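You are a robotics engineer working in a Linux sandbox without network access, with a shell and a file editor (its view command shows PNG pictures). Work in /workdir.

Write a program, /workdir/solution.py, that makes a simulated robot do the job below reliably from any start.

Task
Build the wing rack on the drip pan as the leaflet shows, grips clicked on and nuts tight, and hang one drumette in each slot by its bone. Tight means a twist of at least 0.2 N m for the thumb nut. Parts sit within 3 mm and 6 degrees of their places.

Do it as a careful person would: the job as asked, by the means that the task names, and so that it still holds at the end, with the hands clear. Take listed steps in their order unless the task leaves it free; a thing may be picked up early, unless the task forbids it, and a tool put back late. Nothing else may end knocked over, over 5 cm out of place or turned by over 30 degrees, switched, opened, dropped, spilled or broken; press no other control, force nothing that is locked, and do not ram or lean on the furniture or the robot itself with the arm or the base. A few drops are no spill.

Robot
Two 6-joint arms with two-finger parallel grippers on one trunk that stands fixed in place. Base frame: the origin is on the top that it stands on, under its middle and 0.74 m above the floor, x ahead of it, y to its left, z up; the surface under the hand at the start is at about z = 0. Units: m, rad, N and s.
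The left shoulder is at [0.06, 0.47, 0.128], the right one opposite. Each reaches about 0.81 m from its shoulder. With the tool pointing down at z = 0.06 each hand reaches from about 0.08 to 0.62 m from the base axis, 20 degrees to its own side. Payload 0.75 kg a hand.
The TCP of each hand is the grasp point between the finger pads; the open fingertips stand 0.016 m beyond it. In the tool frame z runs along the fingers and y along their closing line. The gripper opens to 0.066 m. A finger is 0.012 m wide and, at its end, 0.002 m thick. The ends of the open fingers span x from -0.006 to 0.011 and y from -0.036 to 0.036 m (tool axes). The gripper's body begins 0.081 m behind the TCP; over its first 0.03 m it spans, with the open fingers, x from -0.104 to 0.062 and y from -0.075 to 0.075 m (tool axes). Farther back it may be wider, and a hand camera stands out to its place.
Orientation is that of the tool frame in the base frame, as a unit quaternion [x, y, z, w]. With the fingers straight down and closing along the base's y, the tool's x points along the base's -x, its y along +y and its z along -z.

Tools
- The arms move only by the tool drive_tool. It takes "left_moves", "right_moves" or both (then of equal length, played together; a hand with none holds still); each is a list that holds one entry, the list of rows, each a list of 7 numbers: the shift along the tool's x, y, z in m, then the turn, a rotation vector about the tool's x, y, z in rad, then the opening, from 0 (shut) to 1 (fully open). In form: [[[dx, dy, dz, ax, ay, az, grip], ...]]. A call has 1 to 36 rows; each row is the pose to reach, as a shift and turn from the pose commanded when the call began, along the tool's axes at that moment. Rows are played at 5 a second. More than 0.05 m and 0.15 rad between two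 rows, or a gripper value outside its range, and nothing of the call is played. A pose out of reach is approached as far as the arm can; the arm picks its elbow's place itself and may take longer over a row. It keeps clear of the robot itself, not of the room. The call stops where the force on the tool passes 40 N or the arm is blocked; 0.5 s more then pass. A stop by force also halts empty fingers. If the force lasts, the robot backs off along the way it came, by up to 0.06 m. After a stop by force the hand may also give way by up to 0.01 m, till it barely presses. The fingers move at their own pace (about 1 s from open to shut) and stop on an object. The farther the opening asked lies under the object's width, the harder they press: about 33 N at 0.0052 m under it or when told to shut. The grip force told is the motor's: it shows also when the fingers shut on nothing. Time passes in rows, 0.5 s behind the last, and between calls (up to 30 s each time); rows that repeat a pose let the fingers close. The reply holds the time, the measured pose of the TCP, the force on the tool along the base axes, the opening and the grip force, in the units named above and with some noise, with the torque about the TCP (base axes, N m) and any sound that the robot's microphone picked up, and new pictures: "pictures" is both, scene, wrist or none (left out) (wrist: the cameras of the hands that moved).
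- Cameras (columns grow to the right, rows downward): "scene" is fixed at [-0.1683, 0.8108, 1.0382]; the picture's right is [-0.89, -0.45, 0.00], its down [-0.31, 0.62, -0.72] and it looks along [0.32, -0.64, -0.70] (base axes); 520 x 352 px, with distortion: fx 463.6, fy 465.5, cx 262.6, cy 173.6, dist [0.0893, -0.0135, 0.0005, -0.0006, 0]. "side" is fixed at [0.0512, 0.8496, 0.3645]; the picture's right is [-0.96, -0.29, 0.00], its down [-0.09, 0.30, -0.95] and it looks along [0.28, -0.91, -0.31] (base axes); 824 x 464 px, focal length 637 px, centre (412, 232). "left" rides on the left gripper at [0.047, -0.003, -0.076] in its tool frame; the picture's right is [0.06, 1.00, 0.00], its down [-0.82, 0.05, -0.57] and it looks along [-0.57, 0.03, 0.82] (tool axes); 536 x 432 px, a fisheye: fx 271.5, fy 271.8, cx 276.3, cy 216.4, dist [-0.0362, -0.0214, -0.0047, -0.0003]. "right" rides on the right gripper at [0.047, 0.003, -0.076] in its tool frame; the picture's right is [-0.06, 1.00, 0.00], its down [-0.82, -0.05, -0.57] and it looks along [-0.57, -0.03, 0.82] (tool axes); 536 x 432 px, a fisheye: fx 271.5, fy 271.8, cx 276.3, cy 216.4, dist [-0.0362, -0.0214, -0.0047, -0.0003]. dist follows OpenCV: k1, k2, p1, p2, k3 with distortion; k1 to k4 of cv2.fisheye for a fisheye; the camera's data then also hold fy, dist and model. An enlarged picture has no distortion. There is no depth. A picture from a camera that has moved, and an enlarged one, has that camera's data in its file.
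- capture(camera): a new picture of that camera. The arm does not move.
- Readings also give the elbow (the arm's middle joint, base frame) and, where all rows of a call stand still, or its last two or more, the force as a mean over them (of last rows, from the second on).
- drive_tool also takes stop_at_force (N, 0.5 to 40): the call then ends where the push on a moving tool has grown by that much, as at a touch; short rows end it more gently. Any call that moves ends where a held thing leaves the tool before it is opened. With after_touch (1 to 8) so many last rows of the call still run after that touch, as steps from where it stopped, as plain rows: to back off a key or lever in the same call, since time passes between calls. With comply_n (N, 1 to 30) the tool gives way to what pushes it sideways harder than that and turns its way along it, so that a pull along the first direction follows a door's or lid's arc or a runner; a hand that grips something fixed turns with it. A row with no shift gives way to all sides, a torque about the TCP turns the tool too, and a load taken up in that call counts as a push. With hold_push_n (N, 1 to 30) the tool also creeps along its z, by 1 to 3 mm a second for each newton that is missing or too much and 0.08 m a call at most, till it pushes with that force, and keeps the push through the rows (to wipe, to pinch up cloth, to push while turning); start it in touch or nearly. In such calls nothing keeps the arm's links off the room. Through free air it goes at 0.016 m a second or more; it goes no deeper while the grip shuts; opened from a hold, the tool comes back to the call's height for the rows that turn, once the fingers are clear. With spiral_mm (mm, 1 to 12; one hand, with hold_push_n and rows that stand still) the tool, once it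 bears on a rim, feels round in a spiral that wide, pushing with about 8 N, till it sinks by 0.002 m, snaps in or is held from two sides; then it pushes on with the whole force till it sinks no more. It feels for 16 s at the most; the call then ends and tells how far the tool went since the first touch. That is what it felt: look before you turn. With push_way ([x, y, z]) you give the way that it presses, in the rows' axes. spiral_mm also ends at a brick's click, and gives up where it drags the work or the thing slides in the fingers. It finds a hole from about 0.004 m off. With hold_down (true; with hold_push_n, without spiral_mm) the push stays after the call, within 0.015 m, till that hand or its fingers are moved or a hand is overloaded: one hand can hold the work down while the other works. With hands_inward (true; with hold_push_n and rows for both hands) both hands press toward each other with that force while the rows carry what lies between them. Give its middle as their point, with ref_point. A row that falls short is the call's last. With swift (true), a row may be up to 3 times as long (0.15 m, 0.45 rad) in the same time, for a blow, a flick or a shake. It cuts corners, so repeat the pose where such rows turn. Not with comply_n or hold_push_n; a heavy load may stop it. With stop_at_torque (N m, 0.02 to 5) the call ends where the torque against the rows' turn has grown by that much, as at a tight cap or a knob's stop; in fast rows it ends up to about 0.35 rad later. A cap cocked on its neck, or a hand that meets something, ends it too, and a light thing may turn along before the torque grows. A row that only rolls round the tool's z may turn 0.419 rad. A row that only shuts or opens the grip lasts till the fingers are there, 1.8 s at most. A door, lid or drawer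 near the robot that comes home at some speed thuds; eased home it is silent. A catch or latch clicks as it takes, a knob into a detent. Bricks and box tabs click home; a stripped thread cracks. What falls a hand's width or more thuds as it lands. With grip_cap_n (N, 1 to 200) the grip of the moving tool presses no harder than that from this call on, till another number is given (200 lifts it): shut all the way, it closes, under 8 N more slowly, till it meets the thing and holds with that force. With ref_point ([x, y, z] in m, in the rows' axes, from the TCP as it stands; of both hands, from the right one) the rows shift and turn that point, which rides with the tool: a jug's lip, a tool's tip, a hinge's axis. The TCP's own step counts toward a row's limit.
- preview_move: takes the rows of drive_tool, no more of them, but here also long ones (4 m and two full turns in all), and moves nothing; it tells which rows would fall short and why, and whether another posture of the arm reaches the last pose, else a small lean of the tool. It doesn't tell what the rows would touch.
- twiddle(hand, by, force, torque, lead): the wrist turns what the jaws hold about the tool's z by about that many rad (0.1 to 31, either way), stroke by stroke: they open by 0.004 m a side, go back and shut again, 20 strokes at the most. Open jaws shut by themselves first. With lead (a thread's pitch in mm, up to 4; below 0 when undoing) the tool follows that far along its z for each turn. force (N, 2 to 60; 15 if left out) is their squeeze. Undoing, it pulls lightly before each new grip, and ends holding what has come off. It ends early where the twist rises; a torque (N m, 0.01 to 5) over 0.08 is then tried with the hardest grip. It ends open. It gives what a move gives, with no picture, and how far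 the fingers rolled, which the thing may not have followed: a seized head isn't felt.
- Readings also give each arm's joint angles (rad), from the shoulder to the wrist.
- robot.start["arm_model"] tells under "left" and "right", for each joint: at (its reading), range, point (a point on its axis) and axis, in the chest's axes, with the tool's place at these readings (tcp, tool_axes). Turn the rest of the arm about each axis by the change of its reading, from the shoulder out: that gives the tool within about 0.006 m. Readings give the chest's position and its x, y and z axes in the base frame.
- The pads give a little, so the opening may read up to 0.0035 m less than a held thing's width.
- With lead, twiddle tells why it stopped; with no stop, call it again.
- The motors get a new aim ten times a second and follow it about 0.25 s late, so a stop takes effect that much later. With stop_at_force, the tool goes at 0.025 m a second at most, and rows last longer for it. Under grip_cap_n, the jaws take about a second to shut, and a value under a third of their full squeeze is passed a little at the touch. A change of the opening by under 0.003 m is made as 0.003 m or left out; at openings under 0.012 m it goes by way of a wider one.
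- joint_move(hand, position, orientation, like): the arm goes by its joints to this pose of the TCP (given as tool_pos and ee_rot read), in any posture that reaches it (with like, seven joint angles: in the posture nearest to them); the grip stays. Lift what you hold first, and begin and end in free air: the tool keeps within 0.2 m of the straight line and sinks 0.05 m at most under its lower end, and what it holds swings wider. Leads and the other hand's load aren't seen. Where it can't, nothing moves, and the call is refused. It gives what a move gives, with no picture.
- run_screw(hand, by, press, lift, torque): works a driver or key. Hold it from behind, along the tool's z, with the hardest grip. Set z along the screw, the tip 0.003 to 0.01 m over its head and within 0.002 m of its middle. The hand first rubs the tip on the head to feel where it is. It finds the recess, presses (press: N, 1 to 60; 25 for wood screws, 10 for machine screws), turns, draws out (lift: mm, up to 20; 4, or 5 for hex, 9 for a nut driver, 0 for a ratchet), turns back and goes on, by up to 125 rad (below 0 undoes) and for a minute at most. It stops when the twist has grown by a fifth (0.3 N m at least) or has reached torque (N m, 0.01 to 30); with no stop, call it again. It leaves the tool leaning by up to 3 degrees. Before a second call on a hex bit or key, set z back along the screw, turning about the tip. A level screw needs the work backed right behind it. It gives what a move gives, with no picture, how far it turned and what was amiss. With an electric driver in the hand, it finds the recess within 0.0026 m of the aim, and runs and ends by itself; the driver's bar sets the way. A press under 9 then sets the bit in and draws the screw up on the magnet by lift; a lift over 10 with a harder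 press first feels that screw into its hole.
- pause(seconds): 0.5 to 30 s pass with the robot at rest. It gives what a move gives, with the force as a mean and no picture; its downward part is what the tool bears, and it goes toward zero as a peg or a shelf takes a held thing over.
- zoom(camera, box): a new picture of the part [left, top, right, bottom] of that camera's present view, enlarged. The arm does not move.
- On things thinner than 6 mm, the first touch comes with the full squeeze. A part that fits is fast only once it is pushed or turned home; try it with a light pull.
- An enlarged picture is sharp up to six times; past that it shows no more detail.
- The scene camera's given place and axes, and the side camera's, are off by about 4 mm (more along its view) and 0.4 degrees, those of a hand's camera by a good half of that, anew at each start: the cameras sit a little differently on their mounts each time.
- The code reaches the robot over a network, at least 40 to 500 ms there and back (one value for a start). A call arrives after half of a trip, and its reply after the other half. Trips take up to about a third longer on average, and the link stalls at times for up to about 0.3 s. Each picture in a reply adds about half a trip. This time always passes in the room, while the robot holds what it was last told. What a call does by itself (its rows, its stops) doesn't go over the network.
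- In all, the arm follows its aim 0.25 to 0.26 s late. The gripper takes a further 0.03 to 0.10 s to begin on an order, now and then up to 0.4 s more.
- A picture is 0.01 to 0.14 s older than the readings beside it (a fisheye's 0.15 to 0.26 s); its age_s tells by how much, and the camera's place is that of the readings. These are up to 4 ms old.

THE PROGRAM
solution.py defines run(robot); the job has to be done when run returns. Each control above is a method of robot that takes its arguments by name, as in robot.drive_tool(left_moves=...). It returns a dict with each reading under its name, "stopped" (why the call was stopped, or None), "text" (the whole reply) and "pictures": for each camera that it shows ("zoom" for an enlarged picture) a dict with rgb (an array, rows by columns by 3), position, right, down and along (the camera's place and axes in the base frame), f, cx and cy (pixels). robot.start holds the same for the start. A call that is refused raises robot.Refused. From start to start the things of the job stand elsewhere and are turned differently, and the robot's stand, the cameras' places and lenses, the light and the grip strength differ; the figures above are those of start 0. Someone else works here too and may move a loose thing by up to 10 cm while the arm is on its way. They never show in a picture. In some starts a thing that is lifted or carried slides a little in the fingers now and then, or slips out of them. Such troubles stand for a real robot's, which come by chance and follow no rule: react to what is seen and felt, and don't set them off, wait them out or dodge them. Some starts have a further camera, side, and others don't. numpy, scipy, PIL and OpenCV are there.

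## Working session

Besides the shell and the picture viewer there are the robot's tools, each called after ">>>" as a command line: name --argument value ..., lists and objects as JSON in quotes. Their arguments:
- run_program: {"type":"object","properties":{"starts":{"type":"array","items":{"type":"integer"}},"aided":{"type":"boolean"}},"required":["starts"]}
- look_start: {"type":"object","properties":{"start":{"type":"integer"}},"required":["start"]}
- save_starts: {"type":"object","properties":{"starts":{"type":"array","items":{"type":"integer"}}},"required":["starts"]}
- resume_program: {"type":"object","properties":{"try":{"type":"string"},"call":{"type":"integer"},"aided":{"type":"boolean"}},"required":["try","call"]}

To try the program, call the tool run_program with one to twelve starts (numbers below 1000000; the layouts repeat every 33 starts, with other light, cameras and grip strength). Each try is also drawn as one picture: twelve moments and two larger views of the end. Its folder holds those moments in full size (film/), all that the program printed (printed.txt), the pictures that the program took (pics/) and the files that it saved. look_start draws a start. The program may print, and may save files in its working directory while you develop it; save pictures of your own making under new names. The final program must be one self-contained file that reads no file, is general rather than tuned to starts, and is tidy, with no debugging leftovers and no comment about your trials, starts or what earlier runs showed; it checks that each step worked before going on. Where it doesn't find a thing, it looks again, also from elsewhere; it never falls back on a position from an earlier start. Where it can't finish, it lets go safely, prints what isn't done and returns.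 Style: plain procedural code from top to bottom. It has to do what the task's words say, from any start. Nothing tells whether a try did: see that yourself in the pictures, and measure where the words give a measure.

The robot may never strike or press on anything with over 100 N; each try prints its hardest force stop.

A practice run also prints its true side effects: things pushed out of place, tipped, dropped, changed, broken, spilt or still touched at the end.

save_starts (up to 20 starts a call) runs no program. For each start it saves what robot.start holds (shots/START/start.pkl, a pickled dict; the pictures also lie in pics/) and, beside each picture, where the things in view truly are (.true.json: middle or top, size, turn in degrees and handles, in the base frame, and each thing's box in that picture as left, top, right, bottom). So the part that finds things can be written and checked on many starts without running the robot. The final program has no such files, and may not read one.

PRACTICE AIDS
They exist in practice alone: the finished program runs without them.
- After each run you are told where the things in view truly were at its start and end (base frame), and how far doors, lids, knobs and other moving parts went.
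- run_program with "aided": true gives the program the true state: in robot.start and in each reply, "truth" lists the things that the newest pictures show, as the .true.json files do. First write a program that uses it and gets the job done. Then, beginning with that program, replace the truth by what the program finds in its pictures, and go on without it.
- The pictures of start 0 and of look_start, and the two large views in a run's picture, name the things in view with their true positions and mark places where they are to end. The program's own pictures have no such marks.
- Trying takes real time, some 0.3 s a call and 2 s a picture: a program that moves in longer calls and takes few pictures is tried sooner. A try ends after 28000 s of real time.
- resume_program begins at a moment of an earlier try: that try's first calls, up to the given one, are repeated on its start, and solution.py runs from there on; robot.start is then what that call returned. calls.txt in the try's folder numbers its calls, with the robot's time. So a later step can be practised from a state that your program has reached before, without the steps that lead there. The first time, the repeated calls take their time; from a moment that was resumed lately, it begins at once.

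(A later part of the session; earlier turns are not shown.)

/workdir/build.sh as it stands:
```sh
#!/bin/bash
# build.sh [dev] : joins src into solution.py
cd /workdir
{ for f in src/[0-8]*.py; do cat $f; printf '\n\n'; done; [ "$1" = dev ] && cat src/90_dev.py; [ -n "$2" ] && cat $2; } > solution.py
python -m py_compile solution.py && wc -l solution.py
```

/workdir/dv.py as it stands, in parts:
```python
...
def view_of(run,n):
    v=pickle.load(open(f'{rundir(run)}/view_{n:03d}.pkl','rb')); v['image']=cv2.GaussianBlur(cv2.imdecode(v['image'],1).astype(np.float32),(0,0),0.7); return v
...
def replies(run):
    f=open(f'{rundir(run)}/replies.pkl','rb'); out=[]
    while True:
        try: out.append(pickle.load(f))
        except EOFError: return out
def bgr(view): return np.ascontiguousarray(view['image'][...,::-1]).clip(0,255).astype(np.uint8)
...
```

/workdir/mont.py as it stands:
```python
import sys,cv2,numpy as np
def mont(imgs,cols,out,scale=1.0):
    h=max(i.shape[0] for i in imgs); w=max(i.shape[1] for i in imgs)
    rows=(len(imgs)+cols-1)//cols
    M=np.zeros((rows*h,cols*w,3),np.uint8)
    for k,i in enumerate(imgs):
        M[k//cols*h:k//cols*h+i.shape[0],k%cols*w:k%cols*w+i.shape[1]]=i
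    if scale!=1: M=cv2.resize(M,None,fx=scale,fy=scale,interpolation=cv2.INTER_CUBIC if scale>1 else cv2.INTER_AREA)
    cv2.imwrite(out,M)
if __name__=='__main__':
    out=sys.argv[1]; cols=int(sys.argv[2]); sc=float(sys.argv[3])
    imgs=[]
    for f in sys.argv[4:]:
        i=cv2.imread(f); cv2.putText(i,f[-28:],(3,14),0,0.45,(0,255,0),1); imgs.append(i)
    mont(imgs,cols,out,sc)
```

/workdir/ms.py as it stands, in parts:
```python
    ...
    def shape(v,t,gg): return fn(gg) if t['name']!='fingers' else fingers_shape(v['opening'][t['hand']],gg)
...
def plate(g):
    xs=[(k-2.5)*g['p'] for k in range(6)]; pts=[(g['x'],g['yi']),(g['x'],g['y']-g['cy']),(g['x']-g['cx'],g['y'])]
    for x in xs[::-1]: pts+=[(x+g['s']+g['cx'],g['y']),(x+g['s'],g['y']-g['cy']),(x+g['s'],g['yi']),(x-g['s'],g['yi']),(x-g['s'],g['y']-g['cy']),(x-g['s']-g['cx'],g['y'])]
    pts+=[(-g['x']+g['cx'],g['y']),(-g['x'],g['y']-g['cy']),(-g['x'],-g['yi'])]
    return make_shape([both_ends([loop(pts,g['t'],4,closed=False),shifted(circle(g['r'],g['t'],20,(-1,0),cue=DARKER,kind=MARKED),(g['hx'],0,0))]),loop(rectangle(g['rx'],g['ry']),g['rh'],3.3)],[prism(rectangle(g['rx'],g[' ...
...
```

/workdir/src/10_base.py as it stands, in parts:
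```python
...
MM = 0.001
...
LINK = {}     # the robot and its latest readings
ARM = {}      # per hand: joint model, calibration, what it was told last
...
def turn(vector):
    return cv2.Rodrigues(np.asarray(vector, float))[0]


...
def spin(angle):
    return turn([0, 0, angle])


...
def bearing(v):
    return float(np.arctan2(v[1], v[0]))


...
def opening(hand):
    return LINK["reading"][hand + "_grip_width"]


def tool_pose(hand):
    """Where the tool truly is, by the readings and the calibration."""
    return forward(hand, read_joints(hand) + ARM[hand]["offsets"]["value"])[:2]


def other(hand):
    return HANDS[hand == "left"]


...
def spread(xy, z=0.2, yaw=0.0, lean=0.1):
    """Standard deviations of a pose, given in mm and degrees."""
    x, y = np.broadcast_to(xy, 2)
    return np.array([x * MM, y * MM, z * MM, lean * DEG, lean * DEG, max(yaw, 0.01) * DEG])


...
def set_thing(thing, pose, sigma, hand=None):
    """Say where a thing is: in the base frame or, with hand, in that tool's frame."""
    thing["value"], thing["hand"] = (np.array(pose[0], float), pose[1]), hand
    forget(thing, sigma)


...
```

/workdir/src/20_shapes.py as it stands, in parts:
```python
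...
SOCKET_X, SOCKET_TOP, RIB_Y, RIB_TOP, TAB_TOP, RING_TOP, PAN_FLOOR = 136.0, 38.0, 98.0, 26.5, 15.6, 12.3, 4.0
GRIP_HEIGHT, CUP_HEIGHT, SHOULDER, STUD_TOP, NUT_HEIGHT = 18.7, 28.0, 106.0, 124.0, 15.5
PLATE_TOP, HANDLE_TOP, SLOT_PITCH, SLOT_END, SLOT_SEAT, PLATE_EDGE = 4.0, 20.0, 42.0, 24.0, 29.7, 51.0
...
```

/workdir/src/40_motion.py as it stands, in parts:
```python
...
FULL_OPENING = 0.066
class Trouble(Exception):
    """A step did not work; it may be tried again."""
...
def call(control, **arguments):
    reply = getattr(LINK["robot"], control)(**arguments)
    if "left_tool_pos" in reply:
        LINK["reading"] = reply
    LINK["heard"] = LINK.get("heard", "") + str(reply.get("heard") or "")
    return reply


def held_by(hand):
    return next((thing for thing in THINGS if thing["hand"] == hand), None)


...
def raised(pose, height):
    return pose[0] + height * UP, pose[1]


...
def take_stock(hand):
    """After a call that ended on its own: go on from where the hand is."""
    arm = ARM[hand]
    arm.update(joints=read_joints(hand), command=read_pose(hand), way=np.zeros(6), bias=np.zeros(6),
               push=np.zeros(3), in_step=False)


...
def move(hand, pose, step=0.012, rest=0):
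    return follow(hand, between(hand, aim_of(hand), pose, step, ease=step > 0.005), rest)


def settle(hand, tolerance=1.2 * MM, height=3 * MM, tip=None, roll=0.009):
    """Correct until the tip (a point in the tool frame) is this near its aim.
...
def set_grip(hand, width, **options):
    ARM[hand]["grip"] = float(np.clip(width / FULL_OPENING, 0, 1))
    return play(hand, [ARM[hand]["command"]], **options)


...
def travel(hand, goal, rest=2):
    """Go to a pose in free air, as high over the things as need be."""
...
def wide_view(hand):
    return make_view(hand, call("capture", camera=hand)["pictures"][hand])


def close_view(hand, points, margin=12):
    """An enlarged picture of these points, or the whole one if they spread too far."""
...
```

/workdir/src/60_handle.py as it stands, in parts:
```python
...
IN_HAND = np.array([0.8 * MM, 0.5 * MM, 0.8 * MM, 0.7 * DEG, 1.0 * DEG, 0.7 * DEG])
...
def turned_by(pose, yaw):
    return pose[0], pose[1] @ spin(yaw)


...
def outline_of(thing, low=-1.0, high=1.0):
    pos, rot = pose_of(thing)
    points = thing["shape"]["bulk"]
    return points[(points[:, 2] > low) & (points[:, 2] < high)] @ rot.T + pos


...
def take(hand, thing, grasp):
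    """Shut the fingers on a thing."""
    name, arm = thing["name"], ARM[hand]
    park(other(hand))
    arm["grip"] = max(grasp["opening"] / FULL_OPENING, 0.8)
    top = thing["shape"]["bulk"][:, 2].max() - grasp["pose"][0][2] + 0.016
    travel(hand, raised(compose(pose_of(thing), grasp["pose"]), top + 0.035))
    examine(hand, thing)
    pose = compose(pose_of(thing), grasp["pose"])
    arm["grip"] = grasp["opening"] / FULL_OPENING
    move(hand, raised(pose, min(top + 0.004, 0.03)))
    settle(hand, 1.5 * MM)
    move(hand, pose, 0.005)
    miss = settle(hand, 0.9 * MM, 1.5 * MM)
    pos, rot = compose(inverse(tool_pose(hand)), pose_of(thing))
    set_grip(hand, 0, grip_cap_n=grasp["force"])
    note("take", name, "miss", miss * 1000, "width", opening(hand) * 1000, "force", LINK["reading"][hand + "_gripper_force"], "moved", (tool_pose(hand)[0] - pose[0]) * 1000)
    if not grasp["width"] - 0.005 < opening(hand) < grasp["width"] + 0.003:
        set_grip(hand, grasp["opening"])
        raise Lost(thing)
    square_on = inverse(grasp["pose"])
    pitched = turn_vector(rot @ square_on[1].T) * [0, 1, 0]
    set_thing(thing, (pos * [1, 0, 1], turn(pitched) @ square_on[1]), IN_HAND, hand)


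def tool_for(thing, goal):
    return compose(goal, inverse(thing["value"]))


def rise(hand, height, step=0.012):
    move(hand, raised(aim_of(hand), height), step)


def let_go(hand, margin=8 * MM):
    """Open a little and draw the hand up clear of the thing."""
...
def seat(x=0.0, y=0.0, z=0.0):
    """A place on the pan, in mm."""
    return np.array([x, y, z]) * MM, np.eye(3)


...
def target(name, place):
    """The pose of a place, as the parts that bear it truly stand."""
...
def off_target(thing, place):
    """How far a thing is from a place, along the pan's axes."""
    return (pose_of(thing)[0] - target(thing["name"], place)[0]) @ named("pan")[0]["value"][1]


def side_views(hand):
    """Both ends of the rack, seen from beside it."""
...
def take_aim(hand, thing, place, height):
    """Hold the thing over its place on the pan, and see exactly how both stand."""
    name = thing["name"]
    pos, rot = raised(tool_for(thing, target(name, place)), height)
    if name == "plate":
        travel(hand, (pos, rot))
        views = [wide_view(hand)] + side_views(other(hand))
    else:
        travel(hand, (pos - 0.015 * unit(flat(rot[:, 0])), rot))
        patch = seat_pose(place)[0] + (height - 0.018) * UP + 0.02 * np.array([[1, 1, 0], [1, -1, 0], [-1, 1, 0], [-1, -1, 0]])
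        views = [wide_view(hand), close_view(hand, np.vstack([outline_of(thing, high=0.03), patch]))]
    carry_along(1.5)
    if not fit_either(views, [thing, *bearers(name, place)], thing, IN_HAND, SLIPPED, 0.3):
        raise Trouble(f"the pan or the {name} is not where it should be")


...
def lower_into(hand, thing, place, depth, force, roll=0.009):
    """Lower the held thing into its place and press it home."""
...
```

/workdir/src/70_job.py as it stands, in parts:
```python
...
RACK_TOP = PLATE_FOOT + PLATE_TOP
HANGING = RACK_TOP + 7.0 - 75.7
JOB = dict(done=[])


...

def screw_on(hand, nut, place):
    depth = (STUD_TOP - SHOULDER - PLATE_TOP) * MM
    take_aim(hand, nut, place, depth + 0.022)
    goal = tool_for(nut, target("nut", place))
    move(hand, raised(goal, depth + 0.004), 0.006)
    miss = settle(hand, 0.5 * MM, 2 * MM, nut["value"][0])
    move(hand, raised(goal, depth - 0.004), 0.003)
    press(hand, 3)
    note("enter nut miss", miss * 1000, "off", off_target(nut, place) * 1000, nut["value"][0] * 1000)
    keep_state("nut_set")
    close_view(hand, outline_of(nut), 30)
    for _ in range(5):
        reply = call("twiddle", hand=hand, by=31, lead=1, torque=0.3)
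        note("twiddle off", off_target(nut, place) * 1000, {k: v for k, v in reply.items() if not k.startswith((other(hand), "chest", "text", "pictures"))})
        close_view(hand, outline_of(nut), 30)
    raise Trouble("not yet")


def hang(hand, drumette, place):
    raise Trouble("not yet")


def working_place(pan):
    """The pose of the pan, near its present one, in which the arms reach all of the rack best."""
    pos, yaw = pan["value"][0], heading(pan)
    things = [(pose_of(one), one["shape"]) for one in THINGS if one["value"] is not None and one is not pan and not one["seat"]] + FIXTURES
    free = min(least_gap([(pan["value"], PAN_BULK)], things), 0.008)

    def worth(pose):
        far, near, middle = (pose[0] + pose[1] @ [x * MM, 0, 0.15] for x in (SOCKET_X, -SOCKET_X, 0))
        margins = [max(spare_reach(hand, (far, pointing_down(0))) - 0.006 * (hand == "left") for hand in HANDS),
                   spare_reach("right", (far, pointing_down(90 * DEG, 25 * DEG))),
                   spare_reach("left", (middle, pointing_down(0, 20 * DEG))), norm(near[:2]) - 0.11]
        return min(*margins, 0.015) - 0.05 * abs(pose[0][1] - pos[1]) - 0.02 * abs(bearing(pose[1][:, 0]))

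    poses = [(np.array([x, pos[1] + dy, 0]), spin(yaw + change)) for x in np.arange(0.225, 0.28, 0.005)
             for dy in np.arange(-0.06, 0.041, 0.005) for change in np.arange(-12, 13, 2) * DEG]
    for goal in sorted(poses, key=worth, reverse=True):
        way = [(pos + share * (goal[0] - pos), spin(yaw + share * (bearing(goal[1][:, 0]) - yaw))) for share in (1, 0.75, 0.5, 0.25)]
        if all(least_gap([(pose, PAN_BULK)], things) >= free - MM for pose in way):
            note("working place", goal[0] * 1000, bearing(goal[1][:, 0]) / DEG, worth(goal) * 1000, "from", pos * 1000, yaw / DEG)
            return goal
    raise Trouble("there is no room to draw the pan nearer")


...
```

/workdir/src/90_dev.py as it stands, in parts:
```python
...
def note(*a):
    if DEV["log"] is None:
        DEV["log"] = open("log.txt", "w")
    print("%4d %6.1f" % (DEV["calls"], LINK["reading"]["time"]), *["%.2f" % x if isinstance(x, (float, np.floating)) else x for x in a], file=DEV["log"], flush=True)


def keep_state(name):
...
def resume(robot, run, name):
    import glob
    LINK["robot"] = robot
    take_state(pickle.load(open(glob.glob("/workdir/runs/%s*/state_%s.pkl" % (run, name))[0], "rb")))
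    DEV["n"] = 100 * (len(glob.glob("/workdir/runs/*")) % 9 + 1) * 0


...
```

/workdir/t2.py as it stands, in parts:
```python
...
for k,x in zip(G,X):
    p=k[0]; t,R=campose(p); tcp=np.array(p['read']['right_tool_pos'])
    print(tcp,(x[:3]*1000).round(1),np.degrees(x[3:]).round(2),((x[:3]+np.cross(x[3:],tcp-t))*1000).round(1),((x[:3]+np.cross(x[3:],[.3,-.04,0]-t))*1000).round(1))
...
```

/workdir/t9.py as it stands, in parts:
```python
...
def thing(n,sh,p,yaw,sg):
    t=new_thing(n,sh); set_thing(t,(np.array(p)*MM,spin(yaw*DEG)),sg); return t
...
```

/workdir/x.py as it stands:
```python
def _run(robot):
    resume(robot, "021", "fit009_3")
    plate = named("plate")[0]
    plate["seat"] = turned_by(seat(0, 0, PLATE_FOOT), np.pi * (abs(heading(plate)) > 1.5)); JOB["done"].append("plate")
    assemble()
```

```bash
cd /workdir && cat > t50.py <<'E'
from dv import *
for n,c,a,r,arm in replies('022'):
    if c=='twiddle' or n>368:
        print(n,c,{k:v for k,v in a.items() if 'moves' not in k})
        if c=='twiddle': print(r['text']); print({k:v for k,v in r.items() if k!='text' and not k.startswith(('left','chest'))})
        elif 'right_tool_pos' in r: print('   ',r['time'],r['right_tool_pos'],r['right_ee_rot'],r['right_ft_force'],r['right_joint angles'])
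def sq(I):
    s=420/max(I.shape[:2]); return cv2.resize(I,None,fx=s,fy=s)
mont([sq(bgr(view_of('022',n))) for n in range(1,10)],3,'v/a.png',1)
E
python t50.py | cut -c1-700; cat runs/022_start0/printed.txt | tail -5
```

```text
369 zoom {'camera': 'right', 'box': [207, 68, 327, 234]}
370 drive_tool {}
    597.8 [0.1203, -0.0412, 0.1504] [-0.021, 1.0, 0.017, -0.004] [-0.1, 0.6, 1.1] [1.424, 0.248, 0.0, 1.506, 0.014, 1.356, 1.381]
371 drive_tool {}
    598.9 [0.1202, -0.0416, 0.1499] [-0.021, 1.0, 0.017, -0.004] [1.3, 0.5, 1.3] [1.424, 0.248, 0.0, 1.506, 0.014, 1.356, 1.381]
372 drive_tool {}
    600.1 [0.1203, -0.0415, 0.1433] [-0.02, 1.0, 0.018, -0.004] [-0.1, 0.7, 0.9] [1.424, 0.25, 0.0, 1.525, 0.014, 1.332, 1.381]
373 drive_tool {}
    601.2 [0.1205, -0.042, 0.1398] [-0.02, 1.0, 0.016, -0.004] [0.9, 1.7, 3.8] [1.424, 0.255, 0.0, 1.529, 0.014, 1.328, 1.381]
374 zoom {'camera': 'right', 'box': [207, 110, 344, 249]}
375 twiddle {'hand': 'right', 'by': 31, 'lead': 1, 'torque': 0.3}
time: 680.8
left_tool_pos: [0.3079, 0.4521, 0.2701]
left_ee_rot: [0.017, 1.0, 0.009, 0.011]
left_ft_force: [0.5, -1.0, -0.5]
left_mean force: [-0.11, -0.03, -0.1]
left_wrist_torque: [0.0, 0.0, 0.0]
left_grip_width: 0.0659
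left_gripper_force: 0.0
left_joint angles: [0.087, -0.368, 0.0, 1.805, -0.019, 1.688, 0.051]
left_elbow: [0.0081, 0.475, 0.4291]
right_tool_pos: [0.1194, -0.0427, 0.1353]
right_ee_rot: [0.56, 0.829, -0.002, -0.012]
right_ft_force: [0.8, 1.2, 1.1]
right_mean force: [0.78, 2.41, 1.03]
right_wrist_torque: [-0.02, -0.03, 0.09]
right_grip_width: 0.0651
right_gripper_force: 0.0
right_joint angles: [1.421, 0.271, 0.0, 1.524, 0.026, 1.34, 2.602]
right_elbow: [0.0811, -0.334, 0.401]
chest position: [0.0002, -0.0, 0.1279]
chest axes: [[1.0, 0.0, 0.0], [0.0, 1.0, 0.0], [0.0, 0.0, 1.0]]
fingers rolled: 16.93
strokes: 6
{'stopped': None, 'time': 680.8, 'right_tool_pos': [0.1194, -0.0427, 0.1353], 'right_ee_rot': [0.56, 0.829, -0.002, -0.012], 'right_ft_force': [0.8, 1.2, 1.1], 'right_mean force': [0.78, 2.41, 1.03], 'right_wrist_torque': [-0.02, -0.03, 0.09], 'right_grip_width': 0.0651, 'right_gripper_force': 0.0, 'right_joint angles': [1.421, 0.271, 0.0, 1.524, 0.026, 1.34, 2.602], 'right_elbow': [0.0811, -0.334, 0.401], 'fingers rolled': 16.93, 'strokes': 6}
376 zoom {'camera': 'right', 'box': [207, 110, 344, 249]}
377 twiddle {'hand': 'right', 'by': 31, 'lead': 1, 'torque': 0.3}
time: 744.9
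left_tool_pos: [0.3079, 0.4521, 0.27]
left_ee_rot: [0.017, 1.0, 0.009, 0.01]
left_ft_force: [-0.1, 0.6, -0.1]
left_mean force: [-0.02, -0.17, -0.14]
left_wrist_torque: [-0.02, 0.0, 0.03]
left_grip_width: 0.0659
left_gripper_force: 0.0
left_joint angles: [0.087, -0.368, 0.0, 1.803, -0.019, 1.688, 0.051]
left_elbow: [0.0081, 0.475, 0.4291]
right_tool_pos: [0.1188, -0.0398, 0.1314]
right_ee_rot: [0.536, 0.844, -0.005, -0.013]
right_ft_force: [-0.5, -1.2, -0.5]
right_mean force: [0.01, -1.37, -0.7]
right_wrist_torque: [-0.06, -0.01, 0.03]
right_grip_width: 0.04
right_gripper_force: 0.1
right_joint angles: [1.421, 0.286, 0.0, 1.515, 0.03, 1.339, 2.543]
right_elbow: [0.081, -0.33, 0.3992]
chest position: [0.0002, -0.0, 0.1279]
chest axes: [[1.0, 0.0, 0.0], [0.0, 1.0, 0.0], [0.0, 0.0, 1.0]]
fingers rolled: 15.708
strokes: 6
{'stopped': None, 'time': 744.9, 'right_tool_pos': [0.1188, -0.0398, 0.1314], 'right_ee_rot': [0.536, 0.844, -0.005, -0.013], 'right_ft_force': [-0.5, -1.2, -0.5], 'right_mean force': [0.01, -1.37, -0.7], 'right_wrist_torque': [-0.06, -0.01, 0.03], 'right_grip_width': 0.04, 'right_gripper_force': 0.1, 'right_joint angles': [1.421, 0.286, 0.0, 1.515, 0.03, 1.339, 2.543], 'right_elbow': [0.081, -0.33, 0.3992], 'fingers rolled': 15.708, 'strokes': 6}
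378 zoom {'camera': 'right', 'box': [207, 110, 344, 249]}
379 twiddle {'hand': 'right', 'by': 31, 'lead': 1, 'torque': 0.3}
time: 829.0
left_tool_pos: [0.308, 0.4521, 0.27]
left_ee_rot: [0.017, 1.0, 0.009, 0.01]
left_ft_force: [0.1, -0.8, 0.5]
left_mean force: [-0.1, 0.04, -0.06]
left_wrist_torque: [0.01, -0.01, -0.01]
left_grip_width: 0.0659
left_gripper_force: 0.2
left_joint angles: [0.087, -0.368, 0.0, 1.805, -0.019, 1.688, 0.051]
left_elbow: [0.0081, 0.475, 0.4291]
right_tool_pos: [0.1229, -0.0413, 0.1287]
right_ee_rot: [-0.159, 0.987, 0.0, -0.007]
right_ft_force: [0.9, -0.8, 1.2]
right_mean force: [-0.06, -1.33, 0.88]
right_wrist_torque: [0.0, 0.0, 0.02]
right_grip_width: 0.0659
right_gripper_force: 0.0
right_joint angles: [1.419, 0.29, 0.0, 1.517, 0.016, 1.34, 1.096]
right_elbow: [0.0821, -0.329, 0.399]
chest position: [0.0002, -0.0, 0.1279]
chest axes: [[1.0, 0.0, 0.0], [0.0, 1.0, 0.0], [0.0, 0.0, 1.0]]
fingers rolled: 6.912
strokes: 5
stopped: the twist at the wrist rose to the torque asked for
{'stopped': 'the twist at the wrist rose to the torque asked for', 'time': 829.0, 'right_tool_pos': [0.1229, -0.0413, 0.1287], 'right_ee_rot': [-0.159, 0.987, 0.0, -0.007], 'right_ft_force': [0.9, -0.8, 1.2], 'right_mean force': [-0.06, -1.33, 0.88], 'right_wrist_torque': [0.0, 0.0, 0.02], 'right_grip_width': 0.0659, 'right_gripper_force': 0.0, 'right_joint angles': [1.419, 0.29, 0.0, 1.517, 0.016, 1.34, 1.096], 'right_elbow': [0.0821, -0.329, 0.399], 'fingers rolled': 6.912, 'strokes': 5}
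380 zoom {'camera': 'right', 'box': [207, 110, 344, 249]}
381 twiddle {'hand': 'right', 'by': 31, 'lead': 1, 'torque': 0.3}
time: 853.2
left_tool_pos: [0.308, 0.4521, 0.27]
left_ee_rot: [0.017, 1.0, 0.009, 0.01]
left_ft_force: [-0.8, 0.3, -0.1]
left_mean force: [-0.09, 0.07, 0.04]
left_wrist_torque: [0.01, 0.01, -0.01]
left_grip_width: 0.0659
left_gripper_force: 0.2
left_joint angles: [0.087, -0.368, 0.0, 1.805, -0.019, 1.688, 0.051]
left_elbow: [0.0081, 0.475, 0.4291]
right_tool_pos: [0.122, -0.04, 0.1291]
right_ee_rot: [-0.045, 0.999, 0.008, -0.001]
right_ft_force: [0.7, -1.3, -0.8]
right_mean force: [-0.19, -1.34, -0.56]
right_wrist_torque: [0.01, -0.04, -0.04]
right_grip_width: 0.0596
right_gripper_force: 0.1
right_joint angles: [1.424, 0.281, 0.0, 1.529, 0.007, 1.318, 1.332]
right_elbow: [0.0802, -0.3308, 0.4001]
chest position: [0.0002, -0.0, 0.1279]
chest axes: [[1.0, 0.0, 0.0], [0.0, 1.0, 0.0], [0.0, 0.0, 1.0]]
fingers rolled: 0.96
strokes: 2
stopped: the twist at the wrist rose to the torque asked for
{'stopped': 'the twist at the wrist rose to the torque asked for', 'time': 853.2, 'right_tool_pos': [0.122, -0.04, 0.1291], 'right_ee_rot': [-0.045, 0.999, 0.008, -0.001], 'right_ft_force': [0.7, -1.3, -0.8], 'right_mean force': [-0.19, -1.34, -0.56], 'right_wrist_torque': [0.01, -0.04, -0.04], 'right_grip_width': 0.0596, 'right_gripper_force': 0.1, 'right_joint angles': [1.424, 0.281, 0.0, 1.529, 0.007, 1.318, 1.332], 'right_elbow': [0.0802, -0.3308, 0.4001], 'fingers rolled': 0.96, 'strokes': 2}
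382 zoom {'camera': 'right', 'box': [207, 110, 344, 249]}
383 twiddle {'hand': 'right', 'by': 31, 'lead': 1, 'torque': 0.3}
time: 871.8
left_tool_pos: [0.308, 0.4521, 0.27]
left_ee_rot: [0.017, 1.0, 0.009, 0.01]
left_ft_force: [-0.1, -0.6, 1.0]
left_mean force: [-0.03, -0.01, -0.19]
left_wrist_torque: [-0.02, -0.01, 0.03]
left_grip_width: 0.0659
left_gripper_force: 0.1
left_joint angles: [0.087, -0.368, 0.0, 1.805, -0.019, 1.688, 0.051]
left_elbow: [0.0081, 0.475, 0.4291]
right_tool_pos: [0.1321, -0.0396, 0.1283]
right_ee_rot: [0.178, 0.984, 0.015, 0.001]
right_ft_force: [0.2, -0.3, 2.1]
right_mean force: [0.3, 0.29, 1.76]
right_wrist_torque: [-0.04, 0.0, 0.0]
right_grip_width: 0.0
right_gripper_force: 25.8
right_joint angles: [1.405, 0.278, 0.0, 1.536, -0.002, 1.299, 1.763]
right_elbow: [0.083, -0.3321, 0.4]
chest position: [0.0002, -0.0, 0.1279]
chest axes: [[1.0, 0.0, 0.0], [0.0, 1.0, 0.0], [0.0, 0.0, 1.0]]
fingers rolled: 0.314
strokes: 1
stopped: the grip shut on nothing
{'stopped': 'the grip shut on nothing', 'time': 871.8, 'right_tool_pos': [0.1321, -0.0396, 0.1283], 'right_ee_rot': [0.178, 0.984, 0.015, 0.001], 'right_ft_force': [0.2, -0.3, 2.1], 'right_mean force': [0.3, 0.29, 1.76], 'right_wrist_torque': [-0.04, 0.0, 0.0], 'right_grip_width': 0.0, 'right_gripper_force': 25.8, 'right_joint angles': [1.405, 0.278, 0.0, 1.536, -0.002, 1.299, 1.763], 'right_elbow': [0.083, -0.3321, 0.4], 'fingers rolled': 0.314, 'strokes': 1}
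384 zoom {'camera': 'right', 'box': [207, 110, 344, 249]}
    ~~~~~~^^^^^^^^^^^^^^^^^^^
  File "solution.py", line 1618, in screw_on
    raise Trouble("not yet")
<run_path>.Trouble: not yet
```

View /workdir/v/a.png

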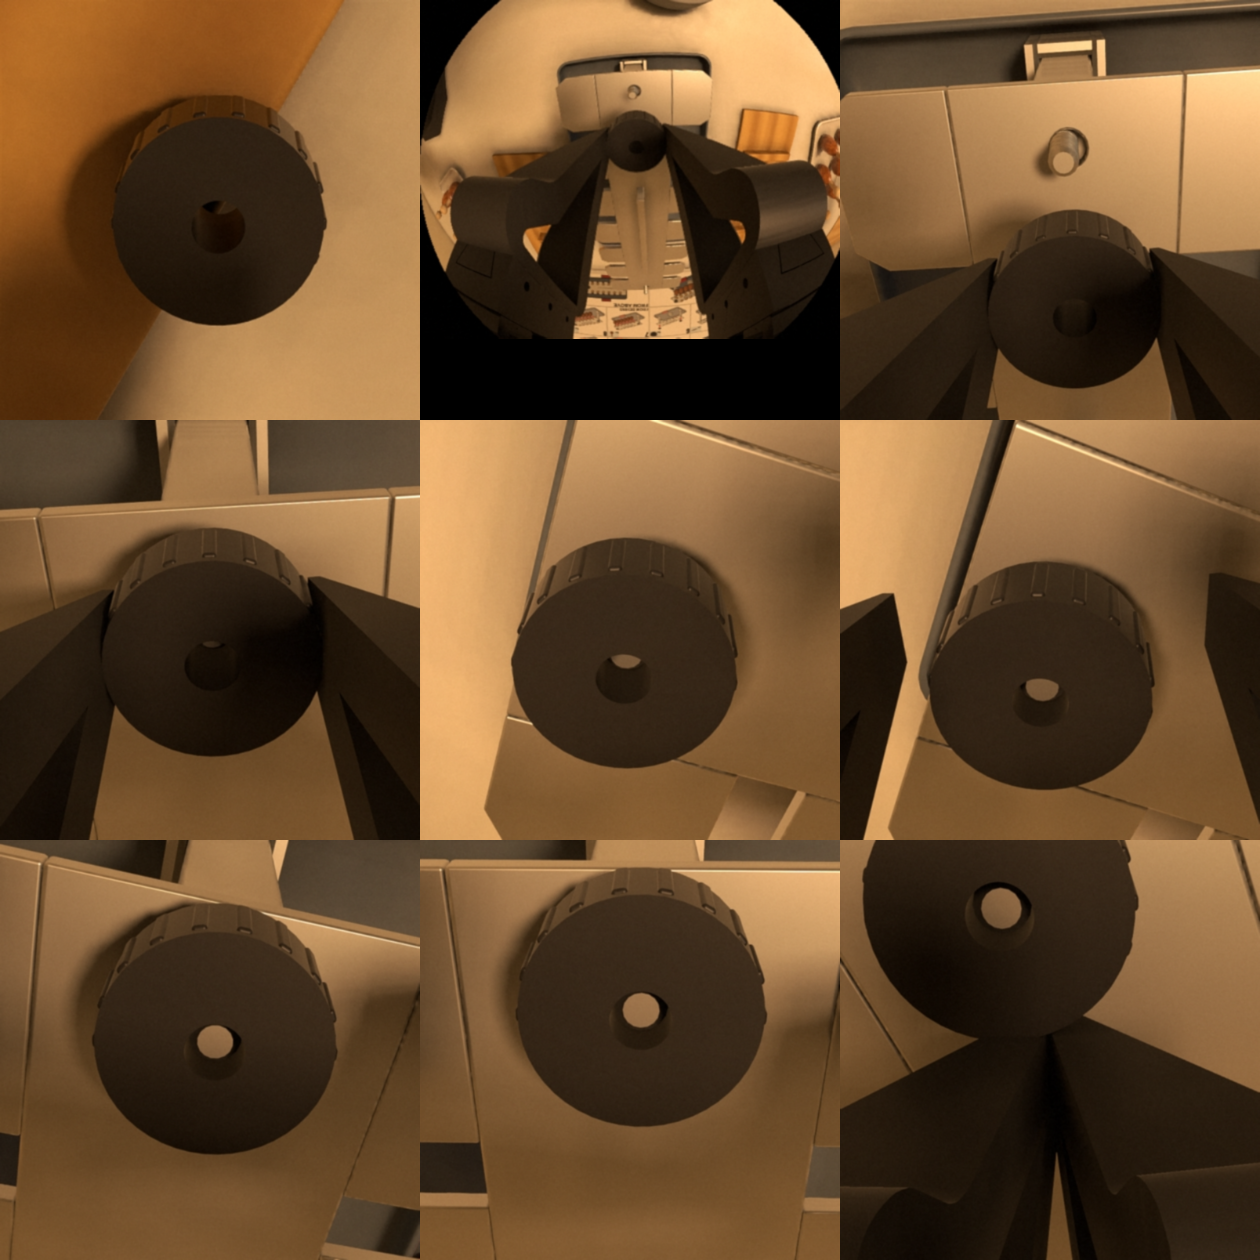

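```bash
cd /workdir && cp -r src src_bak1 && python - <<'E'
import re
s=open('src/70_job.py').read()
a=s.index('def screw_on'); b=s.index('def working_place')
s=s[:a]+'''def screw_on(hand, nut, place):
    """Set the nut on its stud and turn it down, with a fresh grip now and then, till it has been tight twice."""
    lower_into(hand, nut, raised(place, THREAD * MM), (STUD_TOP - SHOULDER - PLATE_TOP - THREAD) * MM, 3)
    keep_state("nut_set")
    tight = 0
    for _ in range(10):
        height = max(off_target(nut, place)[2], 0)
        reply = call("twiddle", hand=hand, by=14, lead=1, torque=0.3)
        take_stock(hand)
        tight = tight + 1 if "torque" in (reply["stopped"] or "") else 0
        height = 0 if tight else max(height - reply["fingers rolled"] / (2 * np.pi) * MM, 0)
        note("twiddled", off_target(nut, place) * 1000, "height", height * 1000)
        set_thing(nut, raised(target("nut", place), height), spread(2, 1))
        ARM[hand]["grip"] = 1.0
        rise(hand, 0.04)
        if tight == 2:
            return
        take(hand, nut, nut["grasp"])
    raise Trouble("the nut does not get tight")


def hang(hand, drumette, place):
    """Slide the bone into its slot from the side, and let the knuckle down on the plate."""
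    def at(out):
        return place[0] * [1, out / SLOT_SEAT, 1], place[1]

    def go(out, lift, step):
        move(hand, raised(tool_for(drumette, target("drumette", at(out))), lift * MM), step)

    take_aim(hand, drumette, at(80), 0.07)
    neck = drumette["value"][0] + drumette["value"][1] @ [0, 0, 0.06]
    go(80, 7, 0.015)
    go(58, 7, 0.01)
    miss = settle(hand, 0.8 * MM, 2.5 * MM, neck)
    go(SLOT_SEAT, 7, 0.006)
    note("hang miss", miss * 1000, "in", off_target(drumette, place) * 1000, LINK["reading"][hand + "_ft_force"])
    go(SLOT_SEAT, 1, 0.004)
    settle(hand, 1.2 * MM, 2 * MM, neck)
    note("hang down", off_target(drumette, place) * 1000, LINK["reading"][hand + "_ft_force"])
    let_go(hand)


'''+s[b:]
s=s.replace("HANGING = RACK_TOP + 7.0 - 75.7\n","HANGING = RACK_TOP + 7.0 - 75.7\nTHREAD = 6.5\n")
open('src/70_job.py','w').write(s)
s=open('src/60_handle.py').read()
s=s.replace('''    set_thing(thing, (pos * [1, 0, 1], turn(pitched) @ square_on[1]), IN_HAND, hand)
''','''    set_thing(thing, (pos * [1, 0, 1], turn(pitched) @ square_on[1]), IN_HAND, hand)
    thing["grasp"] = grasp
''')
s=s.replace('''        views = [wide_view(hand)] + side_views(other(hand))
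    else:
''','''        views = [wide_view(hand)] + side_views(other(hand))
    elif name == "drumette":
        travel(hand, (pos, rot))
        views = [wide_view(hand), close_view(hand, outline_of(thing), 40)]
    else:
''')
open('src/60_handle.py','w').write(s)
E
./build.sh dev x.py
```

```text
1891 solution.py
```

>>> resume_program --try "021_start0" --call 357

```text
start 0: the program ran to its end; ended at 914 s after 59 calls; force stops 0; side effects: rack nut1 is still touched; picture: runs/023_start0/film.png
truly, at the start (base frame, m): drip pan middle [0.373, -0.04, 0.019], turned -90.0 degrees; steam cup middle [0.094, -0.151, 0.014], turned -116.0 degrees; rack post middle [0.416, -0.235, 0.07], turned -93.0 degrees; rack post middle [0.504, -0.24, 0.07], turned -93.0 degrees; slotted rack plate middle [0.321, 0.145, 0.03], turned -90.0 degrees; glazed drumette middle [0.192, 0.358, 0.047], turned 104.0 degrees; glazed drumette middle [0.207, 0.298, 0.047], turned 171.0 degrees; glazed drumette middle [0.256, 0.374, 0.047], turned -122.0 degrees; glazed drumette middle [0.272, 0.314, 0.047], turned -55.0 degrees; glazed drumette middle [0.321, 0.391, 0.047], turned 12.0 degrees; glazed drumette middle [0.336, 0.331, 0.047], turned 79.0 degrees; glazed drumette middle [0.285, -0.425, 0.047], turned 144.0 degrees; glazed drumette middle [0.309, -0.482, 0.047], turned -149.0 degrees; glazed drumette middle [0.346, -0.4, 0.047], turned -82.0 degrees; glazed drumette middle [0.371, -0.456, 0.047], turned -15.0 degrees; glazed drumette middle [0.407, -0.373, 0.047], turned 52.0 degrees
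truly, at the end (base frame, m): drip pan middle [0.265, -0.043, 0.019], turned -90.0 degrees; steam cup middle [0.266, -0.043, 0.018], turned -147.0 degrees; rack post middle [0.401, -0.043, 0.066], turned 0.0 degrees; rack post middle [0.129, -0.043, 0.066], turned -1.0 degrees; slotted rack plate middle [0.265, -0.042, 0.121], turned -90.0 degrees; glazed drumette middle [0.192, 0.358, 0.047], turned 104.0 degrees; glazed drumette middle [0.207, 0.298, 0.047], turned 171.0 degrees; glazed drumette middle [0.256, 0.374, 0.047], turned -122.0 degrees; glazed drumette middle [0.272, 0.314, 0.047], turned -55.0 degrees; glazed drumette middle [0.321, 0.391, 0.047], turned 12.0 degrees; glazed drumette middle [0.336, 0.331, 0.047], turned 79.0 degrees; glazed drumette middle [0.285, -0.425, 0.047], turned 144.0 degrees; glazed drumette middle [0.309, -0.482, 0.047], turned -149.0 degrees; glazed drumette middle [0.346, -0.4, 0.047], turned -82.0 degrees; glazed drumette middle [0.371, -0.456, 0.047], turned -15.0 degrees; glazed drumette middle [0.407, -0.373, 0.047], turned 52.0 degrees
Traceback (most recent call last):
  File "solution.py", line 1881, in run
    _run(robot)
    ~~~~^^^^^^^
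  File "solution.py", line 1891, in _run
    assemble()
    ~~~~~~~~^^
  File "solution.py", line 1776, in assemble
    step(*details)
    ~~~~^^^^^^^^^^
  File "solution.py", line 1754, in install
    set_down(hand, thing, goal)
    ~~~~~~~~^^^^^^^^^^^^^^^^^^^
  File "solution.py", line 1550, in set_down
    take_aim(hand, thing, place, 0.03)
    ~~~~~~~~^^^^^^^^^^^^^^^^^^^^^^^^^^
  File "solution.py", line 1517, in take_aim
    raise Trouble(f"the pan or the {name} is not where it should be")
<run_path>.Trouble: the pan or the nut is not where it should be
```

```bash
cd /workdir && cut -c1-260 runs/023_start0/log.txt | head -60; ls runs/023_start0/*.jpg
```

```text
 357  572.4 STEP nut 1
 357  572.4 plan nut right cost 0.55 {'pitch': 0, 'offset': 0, 'opening': 0.042} to [-136.    0.  114.] from [ 465.3 -186.2    8.8]
 360  580.2 either nut [51.3 51.4]
 360  580.2 fit 001_1 nut 0.51 d[-2.   0.3  2.1] r[-0.  -0.2  0. ] 
 364  586.0 take nut miss [ 0.1 -0.1 -1.4] width 25.20 force 32.70 moved [-0.7  0.2  0.3]
 365  587.5 state holding
 368  594.2 either nut [60.4 60.4]
 368  594.2 fit 003_2 nut 0.60 d[0.1 0.7 0.2] r[ 0.3 -0.1 -0. ] post 0.63 d[-0.2  0.6 -0.5] r[ 0.1 -0.1 -0. ] plate 0.57 d[0.5 1.3 0.5] r[-0.2 -0.2 -0.1] 
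 370  598.4 enter nut miss [-0.3 -0.2 -0.1] off [-0.2  1.2  0.7] depth 7.50 turn [ 0.  -0.3 -0. ]
 372  600.2 home nut off [-0.1  0.5  0.5] [0.8, 0.0, 9.6]
 372  600.2 state nut_set
 373  662.5   * twiddle None fingers rolled: 13.998 | strokes: 6
 373  662.5 twiddled [-2.  -3.3 -0. ] height 4.78
 377  669.4 either nut [54.1 53.7]
 377  669.4 fit 004_3 nut 0.54 d[-0.3  0.8  1.2] r[-0.2 -0.4  0. ] 
 380  674.1 take nut miss [ 0.4 -0.4 -1.2] width 25.20 force 33.00 moved [-0.2  0.3  0.8]
 381  746.5   * twiddle None fingers rolled: 13.998 | strokes: 6
 381  746.5 twiddled [ 1.1 -1.4 -5.6] height 3.31
 385  753.3 either nut [53.9 54.1]
 385  753.3 fit 005_4 nut 0.54 d[-0.2 -0.5 -0.5] r[-0.3 -0.4  0. ] 
 389  759.4 take nut miss [-0.1  0.2  0. ] width 24.80 force 33.00 moved [-0.1  0.6 -0.4]
 390  817.4   * twiddle the twist at the wrist rose to the torque asked for fingers rolled: 10.734 | strokes: 6 | stopped: the twist at the wrist rose to the torque asked for
 390  817.4 twiddled [ 0.   0.4 -0.6] height 0
 394  824.5 either nut [53.  53.5]
 394  824.5 fit 006_5 nut 0.53 d[-0.1  0.4  2.1] r[-0.2 -0.3  0. ] 
 398  830.0 take nut miss [-0.8  0.  -1.1] width 25.20 force 32.80 moved [ 0.1 -0.3  0.9]
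 399  879.4   * twiddle the twist at the wrist rose to the torque asked for fingers rolled: 1.379 | strokes: 4 | stopped: the twist at the wrist rose to the torque asked for
 399  879.4 twiddled [ 4.1  6.1 -1.7] height 0
 404  883.5 fit 008_6 nut 0.55 d[4.5 6.1 1.7] r[ 0.2 -0.1 -0. ] plate 0.62 d[ 4.3  4.8 -0.1] r[ 0.1 -0.1 -1.1] 
 404  883.5 seated nut [1.3 1.  1.8] lean [ 0.2 -0.1  0.7]
 404  883.5 state nut_1
 404  883.5 STEP nut 2
 404  883.5 plan nut right cost 5.43 {'pitch': -10, 'offset': 0, 'opening': 0.042} to [-92.   0. 114.] from [ 623.2 -323.7    2. ]
 407  895.9 either nut [53.  52.8]
 407  895.9 fit 009_7 nut 0.53 d[1.5 0.1 2. ] r[-0.1 -0.1 -0. ] 
 411  901.6 take nut miss [ 0.6 -0.2  0.1] width 25.20 force 33.30 moved [ 0.2  0.5 -1.5]
 412  903.0 state holding
 416  913.6 either nut [46.8 52.7]
 416  913.6 fit 011_8 nut 0.47 d[0. 0. 0.] r[0. 0. 0.] post 0.00 d[0. 0. 0.] r[0. 0. 0.] plate 0.63 d[0. 0. 0.] r[0. 0. 0.] REJECTED
 416  913.6 Traceback (most recent call last):
  File "solution.py", line 1881, in run
    _run(robot)
    ~~~~^^^^^^^
  File "solution.py", line 1891, in _run
    assemble()
    ~~~~~~~~^^
  File "solution.py", line 1776, in assemble
    step(*details)
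    ~~~~^^^^^^^^^^
  File "solution.py", line 1754, in install
    set_down(hand, thing, goal)
    ~~~~~~~~^^^^^^^^^^^^^^^^^^^
  File "solution.py", line 1550, in set_down
    take_aim(hand, thing, place, 0.03)
    ~~~~~~~~^^^^^^^^^^^^^^^^^^^^^^^^^^
  File "solution.py", line 1517, in take_aim
    raise Trouble(f"the pan or the {name} is not where it should be")
<run_path>.Trouble: the pan or the nut is not where it should be

 416  913.6 end real 454.99 cpu 6.67
runs/023_start0/fit_001_1_001.jpg
runs/023_start0/fit_003_2_002.jpg
runs/023_start0/fit_003_2_003.jpg
runs/023_start0/fit_004_3_004.jpg
runs/023_start0/fit_005_4_005.jpg
runs/023_start0/fit_006_5_006.jpg
runs/023_start0/fit_008_6_007.jpg
runs/023_start0/fit_008_6_008.jpg
runs/023_start0/fit_009_7_009.jpg
runs/023_start0/fit_011_8_010.jpg
runs/023_start0/fit_011_8_011.jpg
```

```bash
cd /workdir && cat > x.py <<'E'
def roll(hand, angle, width, step=0.4, rest=0, **options):
    arm = ARM[hand]
    arm["grip"] = width / FULL_OPENING
    rows = [[0, 0, 0, 0, 0, float(a), arm["grip"]] for a in np.linspace(0, angle, int(abs(angle) / step) + 2)]
    reply = call("drive_tool", **{hand + "_moves": [rows + rows[-1:] * rest]}, **options)
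    arm["joints"] = arm["joints"] + [0, 0, 0, 0, 0, angle]
    arm["command"] = arm["command"][0], arm["command"][1] @ spin(angle)
    if reply["stopped"]:
        take_stock(hand)
    note("roll", angle, "q7 %.3f" % reply[hand + "_joint angles"][6], "want %.3f" % arm["joints"][5], (tool_pose(hand)[0] - HOME[0]) * 1000, reply[hand + "_wrist_torque"], reply[hand + "_ft_force"], opening(hand) * 1000, reply[hand + "_gripper_force"])
    return not reply["stopped"]


def _run(robot):
    global HOME
    resume(robot, "023", "nut_set")
    hand = "right"
    nut = held_by(hand)
    HOME = tool_pose(hand)
    note(ARM[hand]["model"]["range"] * 100)
    place = seat(-SOCKET_X, 0, RACK_TOP)
    ARM[hand]["push"] = np.zeros(3)
    ok = roll(hand, 1.4, 0, grip_cap_n=10, stop_at_torque=0.12)
    for k in range(18):
        roll(hand, -2.8, 0.038)
        rise(hand, -0.00045)
        if not roll(hand, 2.8, 0, grip_cap_n=10, stop_at_torque=0.12):
            break
    close_view(hand, outline_of(nut), 30)
    set_thing(nut, turned_by(target("nut", place), bearing(HOME[1][:, 0]) - bearing(nut["grasp"]["pose"][1][:, 0])), spread(2, 1))
    set_grip(hand, 0.05)
    rise(hand, 0.04)
    take(hand, nut, nut["grasp"])
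    keep_state("snug")
    for k in range(30):
        roll(hand, 0.05, 0, rest=2)
        if k % 3 == 0:
            close_view(hand, outline_of(nut), 30)
E
./build.sh dev x.py
```

```text
1924 solution.py
```

>>> resume_program --try "023_start0" --call 372

```text
start 0: the program ran to its end; ended at 714 s after 49 calls; force stops 0; side effects: none; picture: runs/024_start0/film.png
truly, at the start (base frame, m): drip pan middle [0.373, -0.04, 0.019], turned -90.0 degrees; steam cup middle [0.094, -0.151, 0.014], turned -116.0 degrees; rack post middle [0.416, -0.235, 0.07], turned -93.0 degrees; rack post middle [0.504, -0.24, 0.07], turned -93.0 degrees; slotted rack plate middle [0.321, 0.145, 0.03], turned -90.0 degrees; glazed drumette middle [0.192, 0.358, 0.047], turned 104.0 degrees; glazed drumette middle [0.207, 0.298, 0.047], turned 171.0 degrees; glazed drumette middle [0.256, 0.374, 0.047], turned -122.0 degrees; glazed drumette middle [0.272, 0.314, 0.047], turned -55.0 degrees; glazed drumette middle [0.321, 0.391, 0.047], turned 12.0 degrees; glazed drumette middle [0.336, 0.331, 0.047], turned 79.0 degrees; glazed drumette middle [0.285, -0.425, 0.047], turned 144.0 degrees; glazed drumette middle [0.309, -0.482, 0.047], turned -149.0 degrees; glazed drumette middle [0.346, -0.4, 0.047], turned -82.0 degrees; glazed drumette middle [0.371, -0.456, 0.047], turned -15.0 degrees; glazed drumette middle [0.407, -0.373, 0.047], turned 52.0 degrees
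truly, at the end (base frame, m): drip pan middle [0.262, -0.051, 0.019], turned -87.0 degrees; steam cup middle [0.263, -0.052, 0.018], turned -144.0 degrees; rack post middle [0.398, -0.045, 0.066], turned 3.0 degrees; rack post middle [0.126, -0.058, 0.066], turned 1.0 degrees; slotted rack plate middle [0.263, -0.05, 0.121], turned -87.0 degrees; glazed drumette middle [0.192, 0.358, 0.047], turned 104.0 degrees; glazed drumette middle [0.207, 0.298, 0.047], turned 171.0 degrees; glazed drumette middle [0.256, 0.374, 0.047], turned -122.0 degrees; glazed drumette middle [0.272, 0.314, 0.047], turned -55.0 degrees; glazed drumette middle [0.321, 0.391, 0.047], turned 12.0 degrees; glazed drumette middle [0.336, 0.331, 0.047], turned 79.0 degrees; glazed drumette middle [0.285, -0.425, 0.047], turned 144.0 degrees; glazed drumette middle [0.309, -0.482, 0.047], turned -149.0 degrees; glazed drumette middle [0.346, -0.4, 0.047], turned -82.0 degrees; glazed drumette middle [0.371, -0.456, 0.047], turned -15.0 degrees; glazed drumette middle [0.407, -0.373, 0.047], turned 52.0 degrees
    [ 0.,  0.,  0.],
       [ 0.,  0.,  0.],
       [ 0., -0.,  0.],
       [ 0., -0.,  0.],
       [ 0., -0.,  0.],
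       [ 0., -0.,  0.],
       [ 0., -0.,  0.],
       [ 0.,  0.,  0.],
       [ 0.,  0.,  0.],
       [ 0.,  0.,  0.],
       [ 0.,  0.,  0.],
       [ 0.,  0.,  0.],
       [ 0.,  0.,  0.],
       [ 0., -0.,  0.],
       [ 0., -0.,  0.],
       [ 0.,  0.,  0.],
       [ 0.,  0.,  0.],
       [ 0.,  0.,  0.],
       [ 0.,  0.,  0.]]), 'size': np.float64(0.02029433418469303)}, 'value': (array([ 0.1, -0. ,  0.1]), array([[ 0.9,  0.5, -0. ],
       [-0.5,  0.9,  0. ],
       [ 0. , -0. ,  1. ]])), 'hand': None, 'seat': None, 'index': array([72, 73, 74, 75, 76, 77]), 'grasp': {'pose': (array([0., 0., 0.]), array([[-0.9, -0.5,  0. ],
       [-0.5,  0.9,  0. ],
       [ 0. ,  0. , -1. ]])), 'pitch': 0, 'offset': 0, 'width': 0.0262, 'opening': 0.042, 'force': 200, 'cost': 0.0}}
```

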